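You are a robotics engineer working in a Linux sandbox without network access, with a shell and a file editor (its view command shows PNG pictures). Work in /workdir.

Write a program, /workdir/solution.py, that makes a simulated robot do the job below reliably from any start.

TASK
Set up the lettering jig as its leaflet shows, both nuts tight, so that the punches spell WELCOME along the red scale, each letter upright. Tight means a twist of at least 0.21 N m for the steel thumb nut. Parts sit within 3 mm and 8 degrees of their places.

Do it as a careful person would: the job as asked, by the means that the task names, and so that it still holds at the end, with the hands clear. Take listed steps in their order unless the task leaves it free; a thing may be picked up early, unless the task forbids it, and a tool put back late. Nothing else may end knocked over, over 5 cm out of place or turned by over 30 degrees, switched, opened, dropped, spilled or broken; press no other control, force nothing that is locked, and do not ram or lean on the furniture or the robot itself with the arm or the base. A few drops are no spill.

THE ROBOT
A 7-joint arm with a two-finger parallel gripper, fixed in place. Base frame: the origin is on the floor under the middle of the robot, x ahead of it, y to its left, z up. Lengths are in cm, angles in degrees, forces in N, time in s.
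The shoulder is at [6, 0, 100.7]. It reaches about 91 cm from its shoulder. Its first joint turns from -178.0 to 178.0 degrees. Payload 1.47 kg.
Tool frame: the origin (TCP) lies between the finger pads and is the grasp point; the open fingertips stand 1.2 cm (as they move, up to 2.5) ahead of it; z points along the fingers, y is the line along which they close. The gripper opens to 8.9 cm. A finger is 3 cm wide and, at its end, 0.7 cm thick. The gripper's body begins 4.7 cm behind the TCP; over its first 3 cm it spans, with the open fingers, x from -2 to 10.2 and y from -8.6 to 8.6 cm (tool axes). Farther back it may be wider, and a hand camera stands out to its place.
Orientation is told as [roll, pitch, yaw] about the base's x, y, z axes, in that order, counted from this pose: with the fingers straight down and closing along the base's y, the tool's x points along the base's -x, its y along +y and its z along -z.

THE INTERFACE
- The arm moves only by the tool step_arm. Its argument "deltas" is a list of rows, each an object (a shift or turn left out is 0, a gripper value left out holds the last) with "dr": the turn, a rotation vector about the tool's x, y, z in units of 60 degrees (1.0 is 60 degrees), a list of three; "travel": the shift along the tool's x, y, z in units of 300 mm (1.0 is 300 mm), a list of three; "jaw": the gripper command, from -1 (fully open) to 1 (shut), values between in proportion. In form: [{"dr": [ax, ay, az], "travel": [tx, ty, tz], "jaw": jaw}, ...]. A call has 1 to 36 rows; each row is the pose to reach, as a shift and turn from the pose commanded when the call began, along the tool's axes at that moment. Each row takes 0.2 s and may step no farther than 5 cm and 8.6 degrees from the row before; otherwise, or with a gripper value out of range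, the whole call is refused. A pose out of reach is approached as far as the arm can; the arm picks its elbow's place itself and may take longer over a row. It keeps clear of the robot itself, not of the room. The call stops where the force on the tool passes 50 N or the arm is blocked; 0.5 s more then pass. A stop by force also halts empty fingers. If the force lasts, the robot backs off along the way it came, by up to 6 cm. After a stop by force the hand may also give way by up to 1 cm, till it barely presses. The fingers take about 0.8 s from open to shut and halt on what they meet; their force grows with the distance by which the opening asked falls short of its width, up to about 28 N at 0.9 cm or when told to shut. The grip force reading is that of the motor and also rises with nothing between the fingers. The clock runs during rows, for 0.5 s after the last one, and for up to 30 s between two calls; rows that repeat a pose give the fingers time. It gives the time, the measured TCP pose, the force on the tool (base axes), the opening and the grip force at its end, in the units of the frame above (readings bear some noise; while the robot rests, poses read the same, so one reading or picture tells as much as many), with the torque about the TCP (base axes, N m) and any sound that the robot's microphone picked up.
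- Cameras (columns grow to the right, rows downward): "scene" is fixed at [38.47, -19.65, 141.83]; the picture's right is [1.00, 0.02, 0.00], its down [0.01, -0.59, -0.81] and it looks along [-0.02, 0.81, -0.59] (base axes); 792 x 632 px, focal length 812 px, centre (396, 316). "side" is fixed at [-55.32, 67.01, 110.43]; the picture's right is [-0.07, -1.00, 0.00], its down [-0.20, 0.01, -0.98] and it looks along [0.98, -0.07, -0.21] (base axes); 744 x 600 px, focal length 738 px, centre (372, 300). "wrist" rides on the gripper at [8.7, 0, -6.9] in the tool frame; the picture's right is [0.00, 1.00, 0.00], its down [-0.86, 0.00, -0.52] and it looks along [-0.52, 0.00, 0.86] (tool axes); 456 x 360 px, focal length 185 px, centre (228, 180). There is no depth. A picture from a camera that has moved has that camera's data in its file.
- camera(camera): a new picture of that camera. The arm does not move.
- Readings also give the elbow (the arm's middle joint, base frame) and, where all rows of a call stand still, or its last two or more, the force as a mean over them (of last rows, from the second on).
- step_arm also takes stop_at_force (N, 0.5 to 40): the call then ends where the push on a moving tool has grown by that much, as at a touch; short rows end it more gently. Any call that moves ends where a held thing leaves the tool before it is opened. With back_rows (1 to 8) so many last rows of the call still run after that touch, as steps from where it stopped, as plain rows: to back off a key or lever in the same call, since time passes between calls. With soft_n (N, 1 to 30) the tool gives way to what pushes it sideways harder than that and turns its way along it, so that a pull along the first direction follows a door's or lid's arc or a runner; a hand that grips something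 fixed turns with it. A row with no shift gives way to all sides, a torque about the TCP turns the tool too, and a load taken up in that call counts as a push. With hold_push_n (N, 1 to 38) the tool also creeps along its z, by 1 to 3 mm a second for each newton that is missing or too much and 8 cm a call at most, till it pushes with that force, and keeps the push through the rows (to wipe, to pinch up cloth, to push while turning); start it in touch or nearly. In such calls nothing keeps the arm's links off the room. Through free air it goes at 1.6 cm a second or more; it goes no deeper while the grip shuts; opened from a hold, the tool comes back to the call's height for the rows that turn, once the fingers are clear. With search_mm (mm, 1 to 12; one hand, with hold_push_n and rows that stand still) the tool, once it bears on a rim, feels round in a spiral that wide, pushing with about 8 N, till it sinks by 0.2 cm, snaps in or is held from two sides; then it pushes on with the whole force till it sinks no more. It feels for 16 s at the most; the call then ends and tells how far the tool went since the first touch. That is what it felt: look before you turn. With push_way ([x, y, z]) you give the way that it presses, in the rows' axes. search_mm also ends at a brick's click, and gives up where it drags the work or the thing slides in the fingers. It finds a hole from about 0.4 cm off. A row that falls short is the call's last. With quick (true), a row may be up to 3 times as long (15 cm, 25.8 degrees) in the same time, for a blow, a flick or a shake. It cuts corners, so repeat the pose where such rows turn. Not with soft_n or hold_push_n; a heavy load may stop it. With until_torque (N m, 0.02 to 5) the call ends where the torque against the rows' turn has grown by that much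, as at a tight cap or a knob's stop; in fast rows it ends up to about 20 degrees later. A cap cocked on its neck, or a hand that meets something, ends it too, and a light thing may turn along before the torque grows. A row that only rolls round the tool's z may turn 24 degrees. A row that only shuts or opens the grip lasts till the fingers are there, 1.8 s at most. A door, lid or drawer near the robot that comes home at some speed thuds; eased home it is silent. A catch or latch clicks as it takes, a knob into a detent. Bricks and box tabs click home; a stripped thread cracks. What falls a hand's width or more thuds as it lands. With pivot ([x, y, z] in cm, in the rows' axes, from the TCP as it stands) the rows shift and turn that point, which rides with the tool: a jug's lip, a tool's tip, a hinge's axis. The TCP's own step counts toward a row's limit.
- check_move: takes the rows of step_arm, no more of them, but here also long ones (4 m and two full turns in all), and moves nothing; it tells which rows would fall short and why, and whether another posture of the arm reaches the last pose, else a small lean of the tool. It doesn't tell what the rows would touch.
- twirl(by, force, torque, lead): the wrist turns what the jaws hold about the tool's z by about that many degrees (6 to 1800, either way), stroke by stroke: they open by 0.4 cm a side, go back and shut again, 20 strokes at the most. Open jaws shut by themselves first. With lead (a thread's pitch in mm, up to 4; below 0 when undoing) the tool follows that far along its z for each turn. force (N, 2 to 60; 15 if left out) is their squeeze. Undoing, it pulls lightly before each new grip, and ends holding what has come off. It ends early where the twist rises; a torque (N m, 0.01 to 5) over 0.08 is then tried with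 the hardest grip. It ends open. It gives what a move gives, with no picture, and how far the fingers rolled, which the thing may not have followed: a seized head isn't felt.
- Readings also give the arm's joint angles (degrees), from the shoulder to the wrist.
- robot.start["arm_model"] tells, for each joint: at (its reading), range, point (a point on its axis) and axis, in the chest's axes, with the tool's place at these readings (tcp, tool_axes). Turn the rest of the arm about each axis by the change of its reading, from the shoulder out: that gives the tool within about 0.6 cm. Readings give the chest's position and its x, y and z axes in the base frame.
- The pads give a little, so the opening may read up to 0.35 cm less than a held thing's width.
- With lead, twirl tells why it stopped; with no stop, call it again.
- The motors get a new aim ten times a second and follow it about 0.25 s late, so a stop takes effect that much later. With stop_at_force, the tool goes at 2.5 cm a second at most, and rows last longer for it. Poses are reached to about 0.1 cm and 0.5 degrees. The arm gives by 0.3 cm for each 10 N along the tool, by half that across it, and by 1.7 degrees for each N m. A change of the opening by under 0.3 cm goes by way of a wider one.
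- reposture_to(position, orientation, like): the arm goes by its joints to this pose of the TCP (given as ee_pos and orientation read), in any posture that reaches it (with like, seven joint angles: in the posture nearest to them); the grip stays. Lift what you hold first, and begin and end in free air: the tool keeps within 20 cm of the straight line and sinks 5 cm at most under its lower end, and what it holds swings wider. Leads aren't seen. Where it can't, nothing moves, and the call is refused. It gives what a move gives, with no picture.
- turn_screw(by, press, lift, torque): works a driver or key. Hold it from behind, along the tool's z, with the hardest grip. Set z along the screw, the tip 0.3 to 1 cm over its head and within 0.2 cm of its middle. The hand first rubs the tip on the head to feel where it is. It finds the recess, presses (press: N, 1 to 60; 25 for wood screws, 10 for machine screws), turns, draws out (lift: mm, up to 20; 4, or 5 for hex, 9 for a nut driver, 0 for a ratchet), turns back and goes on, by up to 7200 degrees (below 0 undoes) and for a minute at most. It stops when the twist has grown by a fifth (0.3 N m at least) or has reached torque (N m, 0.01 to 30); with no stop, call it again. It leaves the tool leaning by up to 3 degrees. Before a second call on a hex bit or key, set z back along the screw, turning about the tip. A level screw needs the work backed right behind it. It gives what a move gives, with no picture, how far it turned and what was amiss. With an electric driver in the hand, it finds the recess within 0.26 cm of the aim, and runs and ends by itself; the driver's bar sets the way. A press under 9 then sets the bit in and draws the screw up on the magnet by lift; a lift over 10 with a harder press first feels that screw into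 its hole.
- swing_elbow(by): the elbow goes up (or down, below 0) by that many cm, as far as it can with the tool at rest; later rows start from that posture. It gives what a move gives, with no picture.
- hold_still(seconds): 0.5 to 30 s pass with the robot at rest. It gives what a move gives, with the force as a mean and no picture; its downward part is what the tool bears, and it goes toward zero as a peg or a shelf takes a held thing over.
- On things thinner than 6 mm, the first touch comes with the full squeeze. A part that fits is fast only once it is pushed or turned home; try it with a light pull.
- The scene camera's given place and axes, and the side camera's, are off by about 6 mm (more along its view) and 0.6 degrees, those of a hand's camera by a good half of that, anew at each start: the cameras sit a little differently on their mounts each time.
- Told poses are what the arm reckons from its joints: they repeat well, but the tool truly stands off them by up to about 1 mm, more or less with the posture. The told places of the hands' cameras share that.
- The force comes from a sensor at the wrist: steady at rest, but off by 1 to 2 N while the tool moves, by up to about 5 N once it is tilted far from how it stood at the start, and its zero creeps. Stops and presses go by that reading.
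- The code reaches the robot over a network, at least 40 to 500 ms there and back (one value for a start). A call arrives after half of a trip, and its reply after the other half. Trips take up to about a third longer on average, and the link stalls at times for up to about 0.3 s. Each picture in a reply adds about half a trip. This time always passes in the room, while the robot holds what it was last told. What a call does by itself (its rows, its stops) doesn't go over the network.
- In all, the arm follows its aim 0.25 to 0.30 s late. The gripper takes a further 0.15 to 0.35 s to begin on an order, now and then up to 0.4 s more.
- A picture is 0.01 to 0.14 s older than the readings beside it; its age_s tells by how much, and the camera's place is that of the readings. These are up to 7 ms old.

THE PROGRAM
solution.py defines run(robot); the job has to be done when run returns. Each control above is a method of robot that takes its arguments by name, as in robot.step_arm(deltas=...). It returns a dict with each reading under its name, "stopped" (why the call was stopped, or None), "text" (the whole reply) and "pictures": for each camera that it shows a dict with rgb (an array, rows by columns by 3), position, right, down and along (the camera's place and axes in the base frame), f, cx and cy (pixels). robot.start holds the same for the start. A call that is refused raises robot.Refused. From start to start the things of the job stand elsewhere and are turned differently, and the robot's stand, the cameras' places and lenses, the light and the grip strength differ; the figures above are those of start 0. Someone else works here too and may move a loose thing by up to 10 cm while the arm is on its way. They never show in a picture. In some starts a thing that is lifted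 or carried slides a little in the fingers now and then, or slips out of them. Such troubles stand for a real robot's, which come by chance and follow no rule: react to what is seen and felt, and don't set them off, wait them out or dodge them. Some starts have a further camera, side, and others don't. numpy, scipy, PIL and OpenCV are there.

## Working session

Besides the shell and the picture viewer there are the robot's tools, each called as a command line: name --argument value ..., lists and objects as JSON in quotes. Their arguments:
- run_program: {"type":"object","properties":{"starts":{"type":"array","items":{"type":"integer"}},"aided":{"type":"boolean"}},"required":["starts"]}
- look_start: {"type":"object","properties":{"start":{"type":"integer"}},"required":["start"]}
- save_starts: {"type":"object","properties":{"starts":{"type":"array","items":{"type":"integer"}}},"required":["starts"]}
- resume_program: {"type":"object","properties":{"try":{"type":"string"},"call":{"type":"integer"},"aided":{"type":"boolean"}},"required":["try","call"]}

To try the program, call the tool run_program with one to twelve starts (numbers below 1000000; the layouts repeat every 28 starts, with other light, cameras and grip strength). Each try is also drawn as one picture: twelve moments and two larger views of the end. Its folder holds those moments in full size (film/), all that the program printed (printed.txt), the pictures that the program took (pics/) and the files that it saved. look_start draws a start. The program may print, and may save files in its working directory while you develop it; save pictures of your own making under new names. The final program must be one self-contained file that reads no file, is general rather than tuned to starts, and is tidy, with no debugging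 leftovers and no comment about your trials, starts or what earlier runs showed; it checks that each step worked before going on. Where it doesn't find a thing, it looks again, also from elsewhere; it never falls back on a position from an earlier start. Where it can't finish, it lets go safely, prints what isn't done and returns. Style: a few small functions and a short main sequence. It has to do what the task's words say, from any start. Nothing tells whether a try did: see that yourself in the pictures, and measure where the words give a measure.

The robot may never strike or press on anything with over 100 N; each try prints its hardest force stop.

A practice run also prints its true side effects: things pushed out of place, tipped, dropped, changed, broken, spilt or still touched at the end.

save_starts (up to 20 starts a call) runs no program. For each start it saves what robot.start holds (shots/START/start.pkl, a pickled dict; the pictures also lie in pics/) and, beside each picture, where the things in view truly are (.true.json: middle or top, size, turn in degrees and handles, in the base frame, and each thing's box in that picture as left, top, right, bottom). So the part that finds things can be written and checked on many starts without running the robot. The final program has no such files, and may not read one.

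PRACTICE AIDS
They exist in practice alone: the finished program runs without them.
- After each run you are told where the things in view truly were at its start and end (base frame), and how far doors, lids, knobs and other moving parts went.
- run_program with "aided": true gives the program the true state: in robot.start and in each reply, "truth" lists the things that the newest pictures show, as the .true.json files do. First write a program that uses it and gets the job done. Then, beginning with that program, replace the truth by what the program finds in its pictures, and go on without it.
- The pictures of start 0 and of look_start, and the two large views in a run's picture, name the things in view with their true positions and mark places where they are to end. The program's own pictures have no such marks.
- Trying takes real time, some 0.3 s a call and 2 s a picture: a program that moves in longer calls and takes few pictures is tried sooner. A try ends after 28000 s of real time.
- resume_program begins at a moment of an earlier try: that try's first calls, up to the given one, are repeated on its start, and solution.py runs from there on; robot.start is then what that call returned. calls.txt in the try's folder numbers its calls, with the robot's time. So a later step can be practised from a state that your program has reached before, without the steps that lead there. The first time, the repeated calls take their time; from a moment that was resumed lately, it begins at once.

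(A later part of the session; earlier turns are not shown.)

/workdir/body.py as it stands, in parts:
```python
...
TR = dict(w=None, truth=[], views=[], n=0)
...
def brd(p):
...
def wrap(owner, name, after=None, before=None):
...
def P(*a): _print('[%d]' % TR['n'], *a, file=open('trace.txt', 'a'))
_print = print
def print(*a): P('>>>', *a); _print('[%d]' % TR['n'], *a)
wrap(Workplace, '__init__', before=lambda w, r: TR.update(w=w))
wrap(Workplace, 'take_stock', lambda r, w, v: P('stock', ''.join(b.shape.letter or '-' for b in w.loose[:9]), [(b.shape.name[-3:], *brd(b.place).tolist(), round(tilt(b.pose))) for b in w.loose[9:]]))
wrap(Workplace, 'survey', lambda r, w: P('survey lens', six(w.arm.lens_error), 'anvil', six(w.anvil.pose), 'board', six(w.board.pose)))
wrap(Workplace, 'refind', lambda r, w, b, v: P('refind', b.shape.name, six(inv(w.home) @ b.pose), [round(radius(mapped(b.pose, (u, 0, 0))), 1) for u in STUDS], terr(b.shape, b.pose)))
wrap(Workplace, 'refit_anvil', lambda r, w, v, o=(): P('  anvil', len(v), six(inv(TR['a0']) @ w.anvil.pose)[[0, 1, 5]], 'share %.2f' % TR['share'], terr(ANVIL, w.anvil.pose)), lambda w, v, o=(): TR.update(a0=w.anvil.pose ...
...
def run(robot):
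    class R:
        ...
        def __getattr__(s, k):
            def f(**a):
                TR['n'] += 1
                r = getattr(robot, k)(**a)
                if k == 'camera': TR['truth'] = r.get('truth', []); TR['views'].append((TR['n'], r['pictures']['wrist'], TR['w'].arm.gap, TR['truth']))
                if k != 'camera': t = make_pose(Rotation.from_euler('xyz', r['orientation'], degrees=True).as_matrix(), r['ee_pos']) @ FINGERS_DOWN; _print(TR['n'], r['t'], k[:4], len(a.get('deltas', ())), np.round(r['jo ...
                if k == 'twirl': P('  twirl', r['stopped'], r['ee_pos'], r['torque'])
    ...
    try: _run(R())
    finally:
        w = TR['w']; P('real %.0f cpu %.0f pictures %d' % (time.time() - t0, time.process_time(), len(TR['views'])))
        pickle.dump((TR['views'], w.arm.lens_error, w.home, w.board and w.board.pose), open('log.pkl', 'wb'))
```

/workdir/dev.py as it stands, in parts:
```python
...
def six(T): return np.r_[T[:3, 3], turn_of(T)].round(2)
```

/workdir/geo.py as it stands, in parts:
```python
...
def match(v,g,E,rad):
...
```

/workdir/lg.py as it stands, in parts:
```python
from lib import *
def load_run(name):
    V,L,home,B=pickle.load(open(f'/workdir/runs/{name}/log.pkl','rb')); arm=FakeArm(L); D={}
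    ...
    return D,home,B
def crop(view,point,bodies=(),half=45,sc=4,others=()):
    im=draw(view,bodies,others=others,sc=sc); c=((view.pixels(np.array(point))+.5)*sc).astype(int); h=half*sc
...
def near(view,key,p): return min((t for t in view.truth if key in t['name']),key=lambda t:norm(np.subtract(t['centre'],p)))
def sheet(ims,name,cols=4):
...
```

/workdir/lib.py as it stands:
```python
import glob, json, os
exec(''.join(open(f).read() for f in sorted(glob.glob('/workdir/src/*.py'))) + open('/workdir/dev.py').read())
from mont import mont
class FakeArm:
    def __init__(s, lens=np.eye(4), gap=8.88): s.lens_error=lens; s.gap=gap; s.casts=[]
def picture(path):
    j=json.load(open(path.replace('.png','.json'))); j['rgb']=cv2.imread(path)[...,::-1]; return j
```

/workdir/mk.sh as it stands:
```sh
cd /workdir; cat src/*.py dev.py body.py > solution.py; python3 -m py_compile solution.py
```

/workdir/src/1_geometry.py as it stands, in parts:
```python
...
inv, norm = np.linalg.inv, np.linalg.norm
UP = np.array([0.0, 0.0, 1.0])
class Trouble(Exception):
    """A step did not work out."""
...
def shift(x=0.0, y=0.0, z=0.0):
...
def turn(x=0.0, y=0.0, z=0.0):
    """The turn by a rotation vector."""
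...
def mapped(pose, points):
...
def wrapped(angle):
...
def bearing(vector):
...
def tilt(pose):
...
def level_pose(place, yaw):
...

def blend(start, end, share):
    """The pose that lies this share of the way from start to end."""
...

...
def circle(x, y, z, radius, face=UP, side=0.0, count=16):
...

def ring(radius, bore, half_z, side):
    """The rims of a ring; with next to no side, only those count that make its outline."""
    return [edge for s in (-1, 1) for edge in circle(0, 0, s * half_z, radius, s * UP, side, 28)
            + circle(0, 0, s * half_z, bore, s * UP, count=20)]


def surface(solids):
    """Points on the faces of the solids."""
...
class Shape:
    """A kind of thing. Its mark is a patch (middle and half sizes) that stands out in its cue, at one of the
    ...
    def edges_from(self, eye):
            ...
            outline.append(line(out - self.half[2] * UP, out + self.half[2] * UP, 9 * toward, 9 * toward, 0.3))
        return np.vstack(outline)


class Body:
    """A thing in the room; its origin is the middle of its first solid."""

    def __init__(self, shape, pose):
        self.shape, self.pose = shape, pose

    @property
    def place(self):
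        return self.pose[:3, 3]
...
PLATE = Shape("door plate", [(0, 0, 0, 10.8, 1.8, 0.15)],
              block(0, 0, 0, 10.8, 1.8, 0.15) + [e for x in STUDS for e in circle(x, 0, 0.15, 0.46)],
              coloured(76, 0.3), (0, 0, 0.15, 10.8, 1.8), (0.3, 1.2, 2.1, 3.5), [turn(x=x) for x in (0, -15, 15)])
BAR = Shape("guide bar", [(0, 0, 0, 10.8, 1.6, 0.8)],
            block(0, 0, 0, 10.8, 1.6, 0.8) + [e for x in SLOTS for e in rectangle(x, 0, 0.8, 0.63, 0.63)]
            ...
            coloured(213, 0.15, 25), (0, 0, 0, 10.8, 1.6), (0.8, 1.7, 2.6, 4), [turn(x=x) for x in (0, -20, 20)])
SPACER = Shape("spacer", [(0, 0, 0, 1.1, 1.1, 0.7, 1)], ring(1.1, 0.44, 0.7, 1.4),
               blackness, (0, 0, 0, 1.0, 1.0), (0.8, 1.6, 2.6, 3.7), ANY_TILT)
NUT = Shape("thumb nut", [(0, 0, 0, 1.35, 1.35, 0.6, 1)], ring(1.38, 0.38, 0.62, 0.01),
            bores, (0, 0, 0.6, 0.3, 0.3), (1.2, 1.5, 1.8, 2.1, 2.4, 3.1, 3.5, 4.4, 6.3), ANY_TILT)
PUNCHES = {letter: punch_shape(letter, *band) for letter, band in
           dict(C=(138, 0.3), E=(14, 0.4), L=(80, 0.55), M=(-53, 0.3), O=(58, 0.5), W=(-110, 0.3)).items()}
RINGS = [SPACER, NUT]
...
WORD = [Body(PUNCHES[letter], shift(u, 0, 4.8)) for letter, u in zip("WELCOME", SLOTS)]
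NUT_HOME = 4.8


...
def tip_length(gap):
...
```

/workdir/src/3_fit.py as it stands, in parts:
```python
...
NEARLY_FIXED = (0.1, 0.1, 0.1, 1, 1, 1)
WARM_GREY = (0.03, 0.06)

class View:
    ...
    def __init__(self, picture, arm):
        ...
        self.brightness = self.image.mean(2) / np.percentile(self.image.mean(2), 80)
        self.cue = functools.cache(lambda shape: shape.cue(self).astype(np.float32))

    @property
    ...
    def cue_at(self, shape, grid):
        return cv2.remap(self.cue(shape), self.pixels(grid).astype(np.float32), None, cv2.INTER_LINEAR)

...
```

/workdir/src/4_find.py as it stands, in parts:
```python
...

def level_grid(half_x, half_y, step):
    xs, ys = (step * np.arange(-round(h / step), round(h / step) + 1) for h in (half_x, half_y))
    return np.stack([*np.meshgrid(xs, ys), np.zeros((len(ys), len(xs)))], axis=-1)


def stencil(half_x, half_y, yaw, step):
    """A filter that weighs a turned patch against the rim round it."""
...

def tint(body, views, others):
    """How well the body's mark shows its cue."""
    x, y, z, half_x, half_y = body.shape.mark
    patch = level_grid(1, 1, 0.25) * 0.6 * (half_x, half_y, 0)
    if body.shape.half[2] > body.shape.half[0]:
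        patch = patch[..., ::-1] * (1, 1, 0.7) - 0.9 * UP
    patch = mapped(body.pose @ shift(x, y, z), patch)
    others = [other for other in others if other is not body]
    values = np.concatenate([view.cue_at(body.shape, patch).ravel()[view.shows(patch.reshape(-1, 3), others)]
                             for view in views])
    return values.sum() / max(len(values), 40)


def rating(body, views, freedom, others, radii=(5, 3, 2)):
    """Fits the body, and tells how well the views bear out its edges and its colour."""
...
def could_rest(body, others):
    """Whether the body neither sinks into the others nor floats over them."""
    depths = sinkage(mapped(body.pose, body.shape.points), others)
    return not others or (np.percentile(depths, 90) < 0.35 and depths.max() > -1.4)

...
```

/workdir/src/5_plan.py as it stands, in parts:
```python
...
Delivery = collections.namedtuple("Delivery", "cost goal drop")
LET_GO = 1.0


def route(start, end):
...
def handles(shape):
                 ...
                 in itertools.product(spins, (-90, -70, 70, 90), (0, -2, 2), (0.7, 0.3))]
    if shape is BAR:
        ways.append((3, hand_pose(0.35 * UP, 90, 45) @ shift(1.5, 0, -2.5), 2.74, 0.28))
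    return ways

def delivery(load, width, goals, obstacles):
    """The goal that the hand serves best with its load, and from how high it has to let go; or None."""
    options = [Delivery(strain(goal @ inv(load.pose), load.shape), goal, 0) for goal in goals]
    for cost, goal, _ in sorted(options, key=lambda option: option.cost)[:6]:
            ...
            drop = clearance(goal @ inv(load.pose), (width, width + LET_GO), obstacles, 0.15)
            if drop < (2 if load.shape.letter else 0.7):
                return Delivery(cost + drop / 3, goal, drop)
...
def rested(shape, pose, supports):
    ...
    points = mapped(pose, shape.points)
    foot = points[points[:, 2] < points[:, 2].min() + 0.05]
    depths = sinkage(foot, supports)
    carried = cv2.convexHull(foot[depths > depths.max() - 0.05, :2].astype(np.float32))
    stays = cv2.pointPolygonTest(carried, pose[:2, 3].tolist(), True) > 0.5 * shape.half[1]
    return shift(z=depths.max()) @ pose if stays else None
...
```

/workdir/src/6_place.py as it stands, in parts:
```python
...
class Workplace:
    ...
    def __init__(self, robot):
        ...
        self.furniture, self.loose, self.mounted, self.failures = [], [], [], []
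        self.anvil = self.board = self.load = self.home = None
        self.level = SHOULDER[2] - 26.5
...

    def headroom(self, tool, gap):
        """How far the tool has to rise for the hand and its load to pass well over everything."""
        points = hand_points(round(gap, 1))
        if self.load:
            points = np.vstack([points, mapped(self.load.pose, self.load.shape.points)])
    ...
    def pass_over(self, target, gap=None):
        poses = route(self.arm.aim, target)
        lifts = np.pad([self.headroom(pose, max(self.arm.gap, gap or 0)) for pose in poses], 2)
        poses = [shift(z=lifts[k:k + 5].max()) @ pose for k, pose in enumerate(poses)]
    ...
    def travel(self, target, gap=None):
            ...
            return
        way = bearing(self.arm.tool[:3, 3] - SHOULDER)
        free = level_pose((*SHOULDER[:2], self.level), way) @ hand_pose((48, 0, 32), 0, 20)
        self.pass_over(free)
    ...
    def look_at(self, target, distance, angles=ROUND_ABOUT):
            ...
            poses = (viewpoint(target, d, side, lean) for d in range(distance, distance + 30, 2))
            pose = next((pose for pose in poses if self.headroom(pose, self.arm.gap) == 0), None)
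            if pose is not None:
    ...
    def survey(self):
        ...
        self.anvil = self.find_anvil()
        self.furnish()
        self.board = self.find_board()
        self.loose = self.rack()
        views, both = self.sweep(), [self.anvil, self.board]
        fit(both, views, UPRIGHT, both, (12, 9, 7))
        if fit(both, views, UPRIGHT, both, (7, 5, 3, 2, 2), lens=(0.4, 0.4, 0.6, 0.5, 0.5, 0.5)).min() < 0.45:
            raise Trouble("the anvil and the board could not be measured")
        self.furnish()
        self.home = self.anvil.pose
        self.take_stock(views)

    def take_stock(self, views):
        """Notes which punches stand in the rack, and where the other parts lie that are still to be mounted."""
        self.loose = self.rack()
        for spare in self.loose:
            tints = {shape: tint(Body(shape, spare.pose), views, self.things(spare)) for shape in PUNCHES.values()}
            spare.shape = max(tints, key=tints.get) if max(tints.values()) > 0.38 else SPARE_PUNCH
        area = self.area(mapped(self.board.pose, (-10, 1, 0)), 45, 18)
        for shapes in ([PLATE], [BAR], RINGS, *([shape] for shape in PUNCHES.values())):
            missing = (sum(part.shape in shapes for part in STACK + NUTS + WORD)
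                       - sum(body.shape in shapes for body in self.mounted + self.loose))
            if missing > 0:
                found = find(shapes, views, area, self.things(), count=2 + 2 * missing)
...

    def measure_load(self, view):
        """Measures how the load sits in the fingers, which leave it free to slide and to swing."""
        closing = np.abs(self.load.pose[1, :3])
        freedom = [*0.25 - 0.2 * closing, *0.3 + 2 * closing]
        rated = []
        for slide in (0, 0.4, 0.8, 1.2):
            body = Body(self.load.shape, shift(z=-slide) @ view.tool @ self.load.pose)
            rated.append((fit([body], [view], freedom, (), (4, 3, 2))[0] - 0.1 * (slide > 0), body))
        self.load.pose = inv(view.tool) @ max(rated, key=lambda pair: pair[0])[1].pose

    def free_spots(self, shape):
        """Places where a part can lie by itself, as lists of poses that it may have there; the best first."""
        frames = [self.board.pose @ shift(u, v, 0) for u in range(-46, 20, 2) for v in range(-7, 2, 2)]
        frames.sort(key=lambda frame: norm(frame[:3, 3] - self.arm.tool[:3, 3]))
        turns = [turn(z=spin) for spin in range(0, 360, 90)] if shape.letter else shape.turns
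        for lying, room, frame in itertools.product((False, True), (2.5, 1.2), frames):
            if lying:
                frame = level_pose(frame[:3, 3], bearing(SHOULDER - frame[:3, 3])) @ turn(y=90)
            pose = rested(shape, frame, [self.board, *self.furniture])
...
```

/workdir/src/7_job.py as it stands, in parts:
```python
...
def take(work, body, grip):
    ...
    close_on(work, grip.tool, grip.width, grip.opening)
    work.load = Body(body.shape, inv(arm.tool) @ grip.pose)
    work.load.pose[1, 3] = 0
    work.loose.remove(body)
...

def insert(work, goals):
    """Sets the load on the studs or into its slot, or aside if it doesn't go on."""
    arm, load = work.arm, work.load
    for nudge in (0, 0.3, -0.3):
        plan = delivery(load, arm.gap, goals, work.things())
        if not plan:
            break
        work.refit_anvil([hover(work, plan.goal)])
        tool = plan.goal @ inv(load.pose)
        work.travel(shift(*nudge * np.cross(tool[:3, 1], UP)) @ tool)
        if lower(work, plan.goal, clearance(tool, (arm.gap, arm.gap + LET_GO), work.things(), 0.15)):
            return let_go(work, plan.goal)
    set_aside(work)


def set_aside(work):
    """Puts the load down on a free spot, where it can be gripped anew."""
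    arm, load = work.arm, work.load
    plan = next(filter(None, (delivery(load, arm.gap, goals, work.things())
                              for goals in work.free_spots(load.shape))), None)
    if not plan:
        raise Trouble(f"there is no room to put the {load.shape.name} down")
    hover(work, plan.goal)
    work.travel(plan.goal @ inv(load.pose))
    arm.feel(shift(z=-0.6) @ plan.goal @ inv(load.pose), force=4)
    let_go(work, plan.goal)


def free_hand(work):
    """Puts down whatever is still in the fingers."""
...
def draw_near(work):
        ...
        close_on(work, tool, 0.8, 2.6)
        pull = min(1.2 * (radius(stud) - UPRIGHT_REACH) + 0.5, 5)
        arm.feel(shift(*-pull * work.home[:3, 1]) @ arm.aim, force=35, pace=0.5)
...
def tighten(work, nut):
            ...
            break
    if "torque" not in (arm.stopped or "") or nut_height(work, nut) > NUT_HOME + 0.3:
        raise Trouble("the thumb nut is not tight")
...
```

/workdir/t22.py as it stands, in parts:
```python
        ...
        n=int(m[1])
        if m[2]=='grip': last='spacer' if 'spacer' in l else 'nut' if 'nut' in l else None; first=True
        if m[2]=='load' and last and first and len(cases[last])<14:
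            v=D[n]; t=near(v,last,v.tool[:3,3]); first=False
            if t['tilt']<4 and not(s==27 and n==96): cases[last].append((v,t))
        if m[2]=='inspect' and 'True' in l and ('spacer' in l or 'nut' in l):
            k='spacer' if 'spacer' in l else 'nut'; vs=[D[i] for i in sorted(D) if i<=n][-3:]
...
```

```bash
cd /workdir && cp -r src src_old28 && python3 - <<'E'
import re
def sub(f,a,b):
    s=open(f).read(); assert s.count(a)==1,(f,a,s.count(a)); open(f,'w').write(s.replace(a,b))
g='src/1_geometry.py'
sub(g,'''def ring(radius, bore, half_z, side):
    """The rims of a ring; with next to no side, only those count that make its outline."""
    return [edge for s in (-1, 1) for edge in circle(0, 0, s * half_z, radius, s * UP, side, 28)
            + circle(0, 0, s * half_z, bore, s * UP, count=20)]''','''def ring(radius, bore, half_z, bevel, side):
    """The rims of a ring; with next to no side, only those count that make its outline."""
    return [edge for s in (-1, 1) for edge in circle(0, 0, s * (half_z - bevel), radius, s * UP, side, 28)
            + circle(0, 0, s * half_z, bore, s * UP, count=20)]''')
sub(g,'ring(1.1, 0.44, 0.7, 1.4)','ring(1.06, 0.44, 0.7, 0.06, 1.4)')
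sub(g,'ring(1.38, 0.38, 0.62, 0.01)','ring(1.38, 0.38, 0.62, 0.04, 0.01)')
sub(g,'''        return np.vstack(outline)

''','''        return np.vstack(outline)

    def mark_from(self, eye):
        """Points on the mark; a punch bears it on its sides, which an eye over its head can't see."""
        patch = level_grid(1, 1, 0.25).reshape(-1, 3) * 0.6 * (*self.mark[3:], 0)
        if self.letter:
            side = turn(z=bearing(eye)) @ shift(x=self.half[0]) @ turn(y=90)
            patch = mapped(side, patch if norm(eye[:2]) > 0.3 * norm(eye) else patch[:0])
        return patch + self.mark[:3]

''')
sub(g,'''def blend(start''','''def level_grid(half_x, half_y, step):
    xs, ys = (step * np.arange(-round(h / step), round(h / step) + 1) for h in (half_x, half_y))
    return np.stack([*np.meshgrid(xs, ys), np.zeros((len(ys), len(xs)))], axis=-1)


def blend(start''')
sub(g,'dict(C=(138, 0.3), E=(14, 0.4), L=(80, 0.55), M=(-53, 0.3), O=(58, 0.5), W=(-110, 0.3))','dict(C=(139, 0.3), E=(15, 0.45), L=(81, 0.55), M=(-53, 0.3), O=(59, 0.55), W=(-109, 0.22))')
sub(g,'''NUT_HOME = 4.8
''','''PARTS = STACK + NUTS + WORD
NUT_HOME = 4.8
''')
f='src/4_find.py'
sub(f,'''def level_grid(half_x, half_y, step):
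    xs, ys = (step * np.arange(-round(h / step), round(h / step) + 1) for h in (half_x, half_y))
    return np.stack([*np.meshgrid(xs, ys), np.zeros((len(ys), len(xs)))], axis=-1)


''','')
s=open(f).read(); a=s.index('def tint'); b=s.index('def rating')
open(f,'w').write(s[:a]+'''def tint(body, views, others):
    """How well the body's mark shows its cue."""
    others, values = [other for other in others if other is not body], []
    for view in views:
        patch = mapped(body.pose, body.shape.mark_from(mapped(inv(body.pose), view.camera[:3, 3])))
        if len(patch):
            values.extend(view.cue_at(body.shape, patch[None])[0][view.shows(patch, others)])
    return sum(values) / max(len(values), 40)


'''+s[b:])
sub(f,'''    """Whether the body neither sinks into the others nor floats over them."""
    depths = sinkage(mapped(body.pose, body.shape.points), others)
    return not others or (np.percentile(depths, 90) < 0.35 and depths.max() > -1.4)''','''    """Whether the body neither sinks into the others nor floats over them; a punch may stand in a slot."""
    depths = sinkage(mapped(body.pose, body.shape.points), others)
    share = 50 if body.shape.letter and tilt(body.pose) < 30 else 90
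    return not others or (np.percentile(depths, share) < 0.35 and depths.max() > -1.4)''')
p='src/5_plan.py'
sub(p,'''LET_GO = 1.0
''','''LET_GO = 1.0
HIGHEST_DROP = {NUT: 0.45, BAR: 0.9}
''')
sub(p,'''    if shape is BAR:
''','''    if shape.round:
        ways += [(4 + cost, turn(x=90) @ shift(z=0.5 - tip), height, room) for room, cost in ((0.7, 0), (0.3, 0.8))]
    if shape is BAR:
''')
sub(p,'''def delivery(load, width, goals, obstacles):
    """The goal that the hand serves best with its load, and from how high it has to let go; or None."""
''','''def delivery(load, width, goals, obstacles, highest=None):
    """The goal that the hand serves best with its load, and from how high it has to let go; or None."""
''')
sub(p,'if drop < (2 if load.shape.letter else 0.7):','if drop < (highest or HIGHEST_DROP.get(load.shape, 2)):')
sub(p,'''    foot = points[points[:, 2] < points[:, 2].min() + 0.05]
''','''    foot = points[points[:, 2] < points[:, 2].min() + 0.25]
    foot[:, 2] = foot[:, 2].min()
''')
sub(p,'> 0.5 * shape.half[1]','> 0.4 * shape.half[1]')
w='src/6_place.py'
sub(w,'''    def headroom(self, tool, gap):
        """How far the tool has to rise for the hand and its load to pass well over everything."""
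        points = hand_points(round(gap, 1))
''','''    def headroom(self, tool, gap=None):
        """How far the tool has to rise to pass well over everything with its load, while it opens to the gap."""
        gaps = np.linspace(self.arm.gap, self.arm.gap if gap is None else gap, 3).round(1)
        points = np.vstack([hand_points(gap) for gap in set(gaps)])
''')
sub(w,'self.headroom(pose, max(self.arm.gap, gap or 0))','self.headroom(pose, gap)')
sub(w,'self.headroom(pose, self.arm.gap) == 0','self.headroom(pose) == 0')
sub(w,'''            return
        way = bearing(self.arm.tool''','''            return
        if "force" in (self.arm.stopped or ""):
            raise Trouble("the hand met something on its way")
        way = bearing(self.arm.tool''')
sub(w,'''        self.furnish()
        self.home = self.anvil.pose
        self.take_stock(views)
''','''        self.furnish()
        self.take_stock(views)
        rise = shift(z=self.feel_rise())
        for body in both + self.loose:
            body.pose = rise @ body.pose
        fit(both, views, LEVEL, both, (5, 3, 2, 2), lens=LENS_PLAY)
        self.furnish()
        self.home = self.anvil.pose

    def feel_rise(self):
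        """By how much the bench is higher than it looks, felt with the shut fingers on a free spot."""
        for goal, *_ in self.free_spots(SPACER):
            tool = hand_pose(goal[:3, 3] + (tip_length(0) - SPACER.half[2]) * UP, bearing(goal[:3, 3] - SHOULDER))
            if within_reach(tool) and clearance(tool, [0], self.things(), 1.5) < 0.1:
                self.travel(tool, 0)
                if not self.arm.feel(shift(z=1) @ tool, force=3, pace=0.5):
                    if self.arm.feel(shift(z=-1) @ tool, force=3, pace=0.12):
                        return (self.arm.tool - tool)[2, 3]
                break
        raise Trouble("the bench could not be felt")
''')
sub(w,'lens=(0.4, 0.4, 0.6, 0.5, 0.5, 0.5))','lens=LENS_PLAY)')
sub('src/3_fit.py','WARM_GREY =','LENS_PLAY = (0.4, 0.4, 0.6, 0.5, 0.5, 0.5)\nWARM_GREY =')
sub(w,'''max(tints.values()) > 0.38 else SPARE_PUNCH
''','''max(tints.values()) > 0.45 else SPARE_PUNCH
        due = [part for part in PARTS if part not in self.mounted]
        for part in due if due and due[0] in WORD else due[:1]:
            seated = Body(due[0].shape, self.anvil.pose @ part.pose)
            if best_of([seated], views, NEARLY_FIXED, self.things())[0] > 0.5:
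                self.loose.insert(0, seated)
''')
sub(w,'''            missing = (sum(part.shape in shapes for part in STACK + NUTS + WORD)
                       - sum(body.shape in shapes for body in self.mounted + self.loose))
''','''            missing = sum(part.shape in shapes for part in due) - sum(body.shape in shapes for body in self.loose)
''')
s=open(w).read(); a=s.index('    def measure_load'); b=s.index('    def free_spots')
open(w,'w').write(s[:a]+'''    def measure_load(self, view):
        """Measures how the load sits in the fingers, which leave it free to slide and to swing."""
        shape, held = self.load.shape, self.load.pose
        closing = np.abs(held[1, :3])
        freedom = [*0.4 - 0.35 * closing, *0.3 + 4 * closing]
        rated = []
        for x, z, swing in itertools.product((0, -0.5, 0.5, -1, 1), (0, 0.5, 1), (0, -5, 5)):
            body = Body(shape, view.tool @ shift(x, 0, z + 1.5) @ turn(y=swing) @ shift(z=-1.5) @ held)
            share = fit([body], [view], freedom, (), (4, 3, 2))[0]
            pose = inv(view.tool) @ body.pose
            rated.append((share - 0.15 * min(apart(shape, pose, held), 1), pose))
            if rated[0][0] > 0.8:
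                break
        pose = max(rated, key=lambda pair: pair[0])[1]
        if shape is not NUT or apart(shape, pose, held) > 0.35:
            self.load.pose = pose

'''+s[b:])
sub(w,'for u in range(-46, 20, 2) for v in range(-7, 2, 2)]','for u in range(-46, 20, 2) for v in range(-11, 0, 2)]')
j='src/7_job.py'
sub(j,'''    work.load = Body(body.shape, inv(arm.tool) @ grip.pose)
''','''    work.load, work.source = Body(body.shape, inv(arm.tool) @ grip.pose), grip.pose
''')
sub(w,'self.anvil = self.board = self.load = self.home = None','self.anvil = self.board = self.home = self.load = self.source = None')
s=open(j).read(); a=s.index('def insert'); b=s.index('def free_hand')
open(j,'w').write(s[:a]+'''def insert(work, goals):
    """Sets the load on the studs or into its slot, or aside if it doesn't go on."""
    arm, load = work.arm, work.load
    plan = delivery(load, arm.gap, goals, work.things())
    for nudge in (0, 0.3, -0.3):
        if plan:
            work.refit_anvil([hover(work, plan.goal)])
            plan = delivery(load, arm.gap, goals, work.things())
        if plan:
            tool = plan.goal @ inv(load.pose)
            work.travel(shift(*nudge * np.cross(tool[:3, 1], UP)) @ tool)
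            if lower(work, plan.goal, plan.drop):
                return let_go(work, plan.goal)
    set_aside(work)


def set_aside(work):
    """Puts the load down on a free spot, where it can be gripped anew, or else where it was taken from."""
    arm, load = work.arm, work.load
    plans = (delivery(load, arm.gap, goals, work.things(), 0.4 if load.shape.letter else highest)
             for highest in (0.4, 1.5) for goals in work.free_spots(load.shape))
    plan = next(filter(None, plans), Delivery(0, work.source, 0))
    hover(work, plan.goal)
    work.travel(plan.goal @ inv(load.pose))
    arm.feel(shift(z=-0.6) @ plan.goal @ inv(load.pose), force=4)
    let_go(work, plan.goal)


'''+s[b:])
sub(j,'min(1.2 * (radius(stud) - UPRIGHT_REACH) + 0.5, 5)','min(1.35 * (radius(stud) - UPRIGHT_REACH) + 0.8, 6)')
sub(j,'NUT_HOME + 0.3','NUT_HOME + 0.4')
E
cat > t23.py <<'E'
from lg import *
import re
for s in (0,21,22,26,27):
    name=f'028_start{s}'; D,home,B=load_run(name); k=0
    for l in open(f'runs/{name}/trace.txt'):
        m=re.match(r'\[(\d+)\]\s+(\w+) (.*)',l)
        if not m: continue
        n=int(m[1])
        if m[2]=='grip' and 'hold' in l:
            sh=[x for x in (PLATE,BAR,SPACER,NUT,PUNCHES['W']) if x.name in l][0]; hold=[float(x) for x in re.search(r'hold \[(.*?)\]',l)[1].split()]; lean=float(re.search(r'lean (\d+)',l)[1])
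        if m[2]=='load' and k<9:
            k+=1; v=D[n]; t=near(v,{'door plate':'plate','guide bar':'bar','spacer':'spacer','thumb nut':'nut'}.get(sh.name,'punch'),v.tool[:3,3])
            w=Workplace.__new__(Workplace); R=inv(v.tool)@level_pose((0,0,0),hand_heading(v.tool) if sh.round else t['yaw']); R[:3,3]=hold
            if not sh.round: R[:3,:3]=(inv(v.tool)@level_pose((0,0,0),min([t['yaw']+90*i for i in range(4)],key=lambda y:abs(wrapped(y-hand_heading(v.tool))))))[:3,:3]
            w.load=Body(sh,R); t0=time.time(); w.measure_load(v)
            T=v.tool@w.load.pose
            print(s,n,sh.name,'true-prior',(mapped(inv(v.tool),t['centre'])-hold).round(2),'err',(w.load.place-mapped(inv(v.tool),t['centre'])).round(2),'tilt %.0f/%d'%(tilt(T),t['tilt']),'%.1fs'%(time.time()-t0))
E
python3 t23.py
```

```text
0 97 door plate true-prior [-0.02 -0.09  0.04] err [-0.03  0.12 -0.05] tilt 0/0 0.0s
0 119 spacer true-prior [-0.03 -0.08 -0.16] err [ 0.04  0.08 -0.03] tilt 3/0 0.1s
0 143 spacer true-prior [ 0.03 -0.06 -0.07] err [-0.1   0.07  0.11] tilt 0/3 0.0s
0 167 guide bar true-prior [ 0.02 -0.08  0.15] err [-0.02  0.08 -0.02] tilt 0/3 0.2s
0 191 thumb nut true-prior [-0.12 -0.12 -0.  ] err [-0.28  0.14  0.17] tilt 2/0 0.1s
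0 215 thumb nut true-prior [-0.04 -0.09 -0.14] err [-0.71  0.11  0.57] tilt 3/1 0.1s
0 290 punch W true-prior [-0.04 -0.   -0.1 ] err [0.05 0.04 0.1 ] tilt 1/1 0.0s
21 39 door plate true-prior [-0.08  0.01  0.01] err [ 0.2  -0.01  0.02] tilt 0/0 0.1s
21 63 spacer true-prior [-0.01  0.14 -0.04] err [ 0.03 -0.16  0.09] tilt 2/0 0.0s
21 70 spacer true-prior [-0.06  0.1  -0.18] err [-0.12 -0.1   0.1 ] tilt 0/23 0.1s
21 77 spacer true-prior [-0.05  0.14 -0.21] err [-0.17 -0.16  0.19] tilt 1/24 0.1s
21 95 spacer true-prior [-0.15  0.1  -0.19] err [-0.02 -0.12  0.12] tilt 3/1 0.1s
21 104 spacer true-prior [-0.18  0.12 -0.35] err [-0.05 -0.15  0.11] tilt 13/19 0.1s
21 122 spacer true-prior [-0.09  0.13 -0.13] err [ 0.05 -0.15  0.11] tilt 2/0 0.0s
21 127 spacer true-prior [-0.04  0.09 -0.19] err [ 0.02 -0.1   0.12] tilt 6/10 0.0s
21 153 spacer true-prior [ 0.    0.07 -0.09] err [-0.24 -0.1   0.29] tilt 3/3 0.1s
22 61 door plate true-prior [ 0.05 -0.07  0.14] err [-0.03  0.06 -0.15] tilt 0/0 0.0s
22 107 spacer true-prior [-0.01 -0.01  0.02] err [-0.04 -0.   -0.12] tilt 2/0 0.0s
22 131 spacer true-prior [-0.05 -0.02  0.09] err [-0.02 -0.   -0.07] tilt 1/0 0.0s
22 142 spacer true-prior [-0.21 -0.02  0.09] err [ 0.07 -0.   -0.11] tilt 5/9 0.0s
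22 168 guide bar true-prior [-0.15 -0.02  0.11] err [ 0.28 -0.   -0.12] tilt 2/1 0.2s
22 184 guide bar true-prior [-0.04 -0.06  0.1 ] err [-0.    0.05 -0.13] tilt 0/2 0.0s
22 208 thumb nut true-prior [-0.08 -0.03  0.05] err [-0.38  0.01  0.25] tilt 2/0 0.1s
22 232 thumb nut true-prior [-0.01 -0.03  0.13] err [ 0.01  0.03 -0.13] tilt 0/1 0.1s
26 39 door plate true-prior [0.05 0.06 0.13] err [-0.03 -0.09 -0.08] tilt 0/0 0.0s
26 85 spacer true-prior [0.01 0.04 0.08] err [ 0.01 -0.08 -0.13] tilt 1/0 0.0s
26 96 spacer true-prior [0.05 0.04 0.08] err [-0.06 -0.08 -0.12] tilt 0/1 0.0s
26 120 spacer true-prior [ 0.1  -0.02  0.11] err [-0.02 -0.02 -0.11] tilt 0/1 0.0s
26 131 spacer true-prior [0.04 0.04 0.16] err [-0.03 -0.08 -0.06] tilt 3/7 0.0s
26 155 guide bar true-prior [0.03 0.04 0.09] err [-0.01 -0.08 -0.12] tilt 0/0 0.0s
26 211 thumb nut true-prior [ 0.11  0.04 -0.01] err [-0.11 -0.04  0.01] tilt 0/0 0.1s
26 235 thumb nut true-prior [0.   0.   0.18] err [-0.   -0.   -0.18] tilt 0/3 0.1s
26 310 punch W true-prior [-0.06 -0.01 -0.03] err [-0.08 -0.01  0.19] tilt 1/2 0.0s
27 39 door plate true-prior [0.06 0.04 0.16] err [ 0.08 -0.04 -0.19] tilt 0/0 0.2s
27 96 spacer true-prior [-0.91  0.13 -0.01] err [-0.11 -0.15 -0.03] tilt 1/1 0.1s
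27 101 spacer true-prior [-0.9   0.07 -0.05] err [-0.1  -0.09 -0.04] tilt 3/2 0.1s
27 119 spacer true-prior [ 0.03  0.08 -0.05] err [-0.03 -0.11 -0.06] tilt 0/3 0.0s
```

```bash
cd /workdir && cat > t21.py <<'E'
from lg import *
ims=[]
for s,n in ((0,215),(22,208),(22,232),(26,211),(26,235)):
    D,home,B=load_run(f'028_start{s}')
    v=D[n]; t=near(v,'nut',v.tool[:3,3]); c=mapped(inv(v.tool),t['centre']); 
    b=Body(NUT,level_pose(mapped(v.tool,(0,0,2.17)),0))
    ims.append(crop(v,b.place,half=30,sc=4)); ims.append(crop(v,b.place,[b],half=30,sc=4))
sheet(ims[::2]+ims[1::2],'pics/a.png',5)
E
python3 t21.py
```

```text
bash:  5953 Killed                     python3 t21.py
```

View /workdir/pics/a.png

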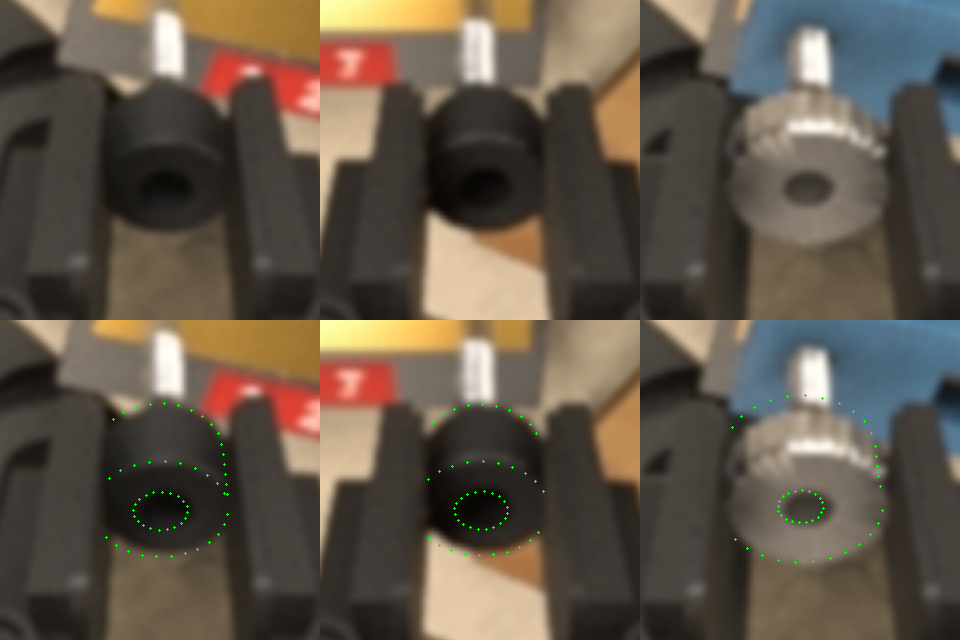

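```bash
cd /workdir && free -m | head -2 && python3 - <<'E'
s=open('lg.py').read()
a=s.index('def load_run'); b=s.index('def crop')
s=s[:a]+'''class Lazy(dict):
    def __getitem__(s,n):
        p,g,T=dict.__getitem__(s,n); s.arm.gap=g; v=View(p,s.arm); v.gap=g; v.truth=T; return v
def load_run(name):
    import gc; gc.collect()
    V,L,home,B=pickle.load(open(f'/workdir/runs/{name}/log.pkl','rb')); D=Lazy({n:(p,g,T) for n,p,g,T in V}); D.arm=FakeArm(L)
    for n in sorted(D)[:14]: D[n]
    return D,home,B
'''+s[b:]
open('lg.py','w').write(s)
E
python3 t21.py
```

```text
               total        used        free      shared  buff/cache   available
Mem:            3984         258        3813          13          73        3726
```

View /workdir/pics/a.png

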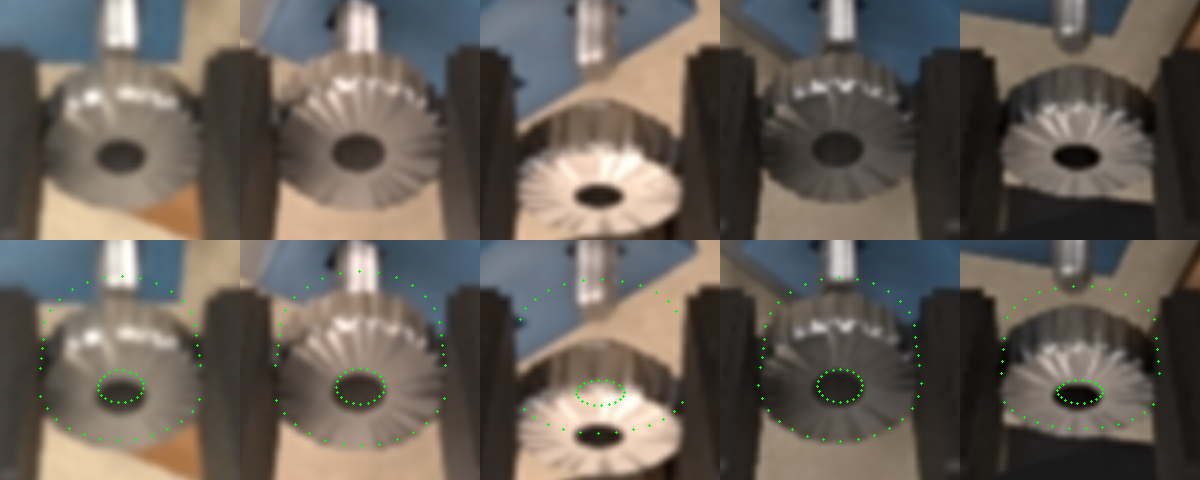

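```bash
cd /workdir && python3 - <<'E'
s=open('t22.py').read()
a=s.index('def mk'); b=s.index('        sh=mk')
s=s[:a]+'''def mk(k,r,hz):
    zt,zl=hz
    return Shape('n',[(0,0,0,1.35,1.35,.6,1)],circle(0,0,zt,r,UP,.01,28)+circle(0,0,zl,r,-UP,.01,28)+circle(0,0,.6,.38,UP,count=20)+circle(0,0,-.6,.38,-UP,count=20))
def ef(self,eye,orig=Shape.edges_from):
    e=orig(self,eye); k=np.arange(len(e))>=len(self.edges); return e[~k|(e[:,2]>-0.2)]
Shape.edges_from=ef
for k,grid in (('nut',[(r,(zt,zl)) for r in (1.35,1.39) for zt in(.6,.52) for zl in (-.58,-.3,-.2,-.1)]),):
    for r,hz in grid:
'''+s[b:]
open('t24.py','w').write(s.replace("len(cases[last])<14","len(cases[last])<14 and last=='nut'").replace("('spacer' in l or 'nut' in l)","'nut' in l"))
E
python3 t24.py
```

```text
nut 1.35 (0.6, -0.58) 6 hand [-0.26 -0.05  0.72] [0.14 0.14 0.37] 0.75 | table 11 [0.14 3.37] [0.09 2.1 ] 0.73 0.58
nut 1.35 (0.6, -0.3) 6 hand [-0.07  0.09  0.37] [0.1  0.1  0.53] 0.85 | table 11 [0.14 4.25] [0.08 2.24] 0.75 0.56
nut 1.35 (0.6, -0.2) 6 hand [0.1  0.21 0.19] [0.11 0.1  0.61] 0.82 | table 11 [0.14 4.78] [0.08 2.69] 0.76 0.57
nut 1.35 (0.6, -0.1) 6 hand [0.2  0.27 0.19] [0.13 0.1  0.8 ] 0.75 | table 11 [0.14 5.92] [0.08 2.39] 0.77 0.63
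nut 1.35 (0.52, -0.58) 6 hand [-0.16  0.05  1.25] [0.11 0.07 0.31] 0.68 | table 11 [0.16 3.73] [0.09 2.32] 0.71 0.55
nut 1.35 (0.52, -0.3) 6 hand [-0.01  0.17  0.98] [0.12 0.09 0.2 ] 0.81 | table 11 [0.16 4.51] [0.08 2.35] 0.73 0.54
nut 1.35 (0.52, -0.2) 6 hand [0.18 0.3  0.87] [0.09 0.07 0.27] 0.79 | table 11 [0.16 5.75] [0.08 2.76] 0.74 0.57
nut 1.35 (0.52, -0.1) 6 hand [0.28 0.37 0.87] [0.1  0.08 0.54] 0.77 | table 11 [0.16 6.83] [0.08 2.99] 0.75 0.60
nut 1.39 (0.6, -0.58) 6 hand [-0.27 -0.1   0.34] [0.07 0.15 0.38] 0.72 | table 11 [0.11 3.39] [0.09 2.18] 0.75 0.59
nut 1.39 (0.6, -0.3) 6 hand [-0.22 -0.04  0.16] [0.11 0.12 0.57] 0.83 | table 11 [0.11 3.78] [0.08 2.37] 0.77 0.60
nut 1.39 (0.6, -0.2) 6 hand [-0.04  0.09 -0.01] [0.11 0.12 0.61] 0.81 | table 11 [0.11 3.79] [0.09 2.21] 0.77 0.61
nut 1.39 (0.6, -0.1) 6 hand [ 0.08  0.17 -0.07] [0.12 0.11 0.73] 0.77 | table 11 [0.11 4.17] [0.09 2.69] 0.77 0.58
nut 1.39 (0.52, -0.58) 6 hand [-0.17  0.02  1.01] [0.06 0.1  0.33] 0.69 | table 11 [0.13 3.48] [0.08 1.65] 0.74 0.58
nut 1.39 (0.52, -0.3) 6 hand [-0.15  0.05  0.89] [0.12 0.1  0.41] 0.82 | table 11 [0.13 3.8 ] [0.08 1.9 ] 0.76 0.59
nut 1.39 (0.52, -0.2) 6 hand [0.04 0.18 0.86] [0.1  0.1  0.56] 0.84 | table 11 [0.13 4.09] [0.08 2.07] 0.77 0.57
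nut 1.39 (0.52, -0.1) 6 hand [0.18 0.27 0.82] [0.12 0.09 0.76] 0.80 | table 11 [0.13 4.86] [0.08 2.23] 0.78 0.56
```

```bash
cd /workdir && cat > ed.py <<'E'
def sub(f,a,b):
    f='/workdir/src/'+[x for x in __import__('os').listdir('/workdir/src') if x.startswith(str(f))][0] if isinstance(f,int) else f
    s=open(f).read(); assert s.count(a)==1,(f,a,s.count(a)); open(f,'w').write(s.replace(a,b))
def cut(f,a,b,new):
    f='/workdir/src/'+[x for x in __import__('os').listdir('/workdir/src') if x.startswith(str(f))][0]
    s=open(f).read(); i=s.index(a); j=s.index(b,i) if b else len(s); open(f,'w').write(s[:i]+new+s[j:])
E
python3 - <<'E'
from ed import *
cut(1,'def ring(','def surface','''def ring(radius, rims, bore, half_z, side):
    """The edges of a ring with rims at two heights; with next to no side, only those count that make its outline."""
    return [edge for s, z in zip((-1, 1), rims) for edge in circle(0, 0, z, radius, s * UP, side, 28)
            + circle(0, 0, s * half_z, bore, s * UP, count=20)]


''')
sub(1,'ring(1.06, 0.44, 0.7, 0.06, 1.4)','ring(1.06, (-0.64, 0.64), 0.44, 0.7, 1.4)')
sub(1,'ring(1.38, 0.38, 0.62, 0.04, 0.01)','ring(1.37, (-0.26, 0.6), 0.38, 0.6, 0.01)')
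sub(6,'''        pose = max(rated, key=lambda pair: pair[0])[1]
        if shape is not NUT or apart(shape, pose, held) > 0.35:
            self.load.pose = pose
''','''        pose = max(rated, key=lambda pair: pair[0])[1]
        if shape is not NUT or apart(shape, pose, held) > 0.25:
            self.load.pose = pose
''')
sub('/workdir/body.py',"def print(*a): P('>>>', *a); _print('[%d]' % TR['n'], *a)","""def print(*a):
    P('>>>', *a); _print('[%d]' % TR['n'], *a); TR['troubles'] = TR.get('troubles', 0) + 1
    if TR['troubles'] > 5: raise SystemExit('cut off')""")
sub('/workdir/body.py',"                r = getattr(robot, k)(**a)\n","                r = getattr(robot, k)(**a)\n                if TR['n'] > 800: raise SystemExit('cut off')\n")
sub('/workdir/body.py',"    finally:\n","    except SystemExit: _print('cut off')\n    finally:\n")
sub('/workdir/body.py',"wrap(Workplace, 'refind'","wrap(Workplace, 'feel_rise', lambda r, w: P('rise %.2f' % r, 'level %.2f' % w.level, brd(w.arm.tool[:3, 3]), w.arm.force, six(w.arm.lens_error)))\nwrap(Workplace, 'refind'")
E
python3 t23.py | grep nut; sh mk.sh; python3 t15.py 23 2>&1 | cut -c1-150 | tail -50
```

```text
0 191 thumb nut true-prior [-0.12 -0.12 -0.  ] err [0.12 0.12 0.  ] tilt 0/0 0.0s
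0 215 thumb nut true-prior [-0.04 -0.09 -0.14] err [0.04 0.09 0.14] tilt 0/1 0.2s
22 208 thumb nut true-prior [-0.08 -0.03  0.05] err [ 0.08  0.03 -0.05] tilt 0/0 0.0s
22 232 thumb nut true-prior [-0.01 -0.03  0.13] err [ 0.01  0.03 -0.13] tilt 0/1 0.0s
26 211 thumb nut true-prior [ 0.11  0.04 -0.01] err [-0.11 -0.04  0.01] tilt 0/0 0.2s
26 235 thumb nut true-prior [0.   0.   0.18] err [-0.   -0.   -0.18] tilt 0/3 0.0s
```

```bash
cd /workdir && python3 - <<'E'
from ed import *
sub(3,'''        self.cue = functools.cache(lambda shape: shape.cue(self).astype(np.float32))
''','''        self.cues = {}
''')
sub(3,'''        return cv2.remap(self.cue(shape), self.pixels''','''        if shape not in self.cues:
            self.cues[shape] = shape.cue(self).astype(np.float32)
        return cv2.remap(self.cues[shape], self.pixels''')
sub('/workdir/body.py',"TR['views'].append((TR['n'], r['pictures']['wrist'], TR['w'].arm.gap, TR['truth']))","TR['views'].append(1); pickle.dump((TR['n'], r['pictures']['wrist'], TR['w'].arm.gap, TR['truth']), f := open('views.pkl', 'ab')); f.close()")
sub('/workdir/body.py',"pickle.dump((TR['views'], w.arm.lens_error","pickle.dump((None, w.arm.lens_error")
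sub('/workdir/body.py',"'real %.0f cpu %.0f pictures %d' % (time.time() - t0, time.process_time(), len(TR['views']))","'real %.0f cpu %.0f pictures %d MB %d' % (time.time() - t0, time.process_time(), len(TR['views']), __import__('resource').getrusage(0).ru_maxrss / 1024)")
sub('/workdir/lg.py',"; D=Lazy(","\n    if V is None:\n        V=[]; f=open(f'/workdir/runs/{name}/views.pkl','rb')\n        while f.peek(1): V.append(pickle.load(f))\n    D=Lazy(")
E
sh mk.sh; df -h /workdir | tail -1; nproc
```

```text
/dev/vda        252G  3.1G   79G   4% /
2
```

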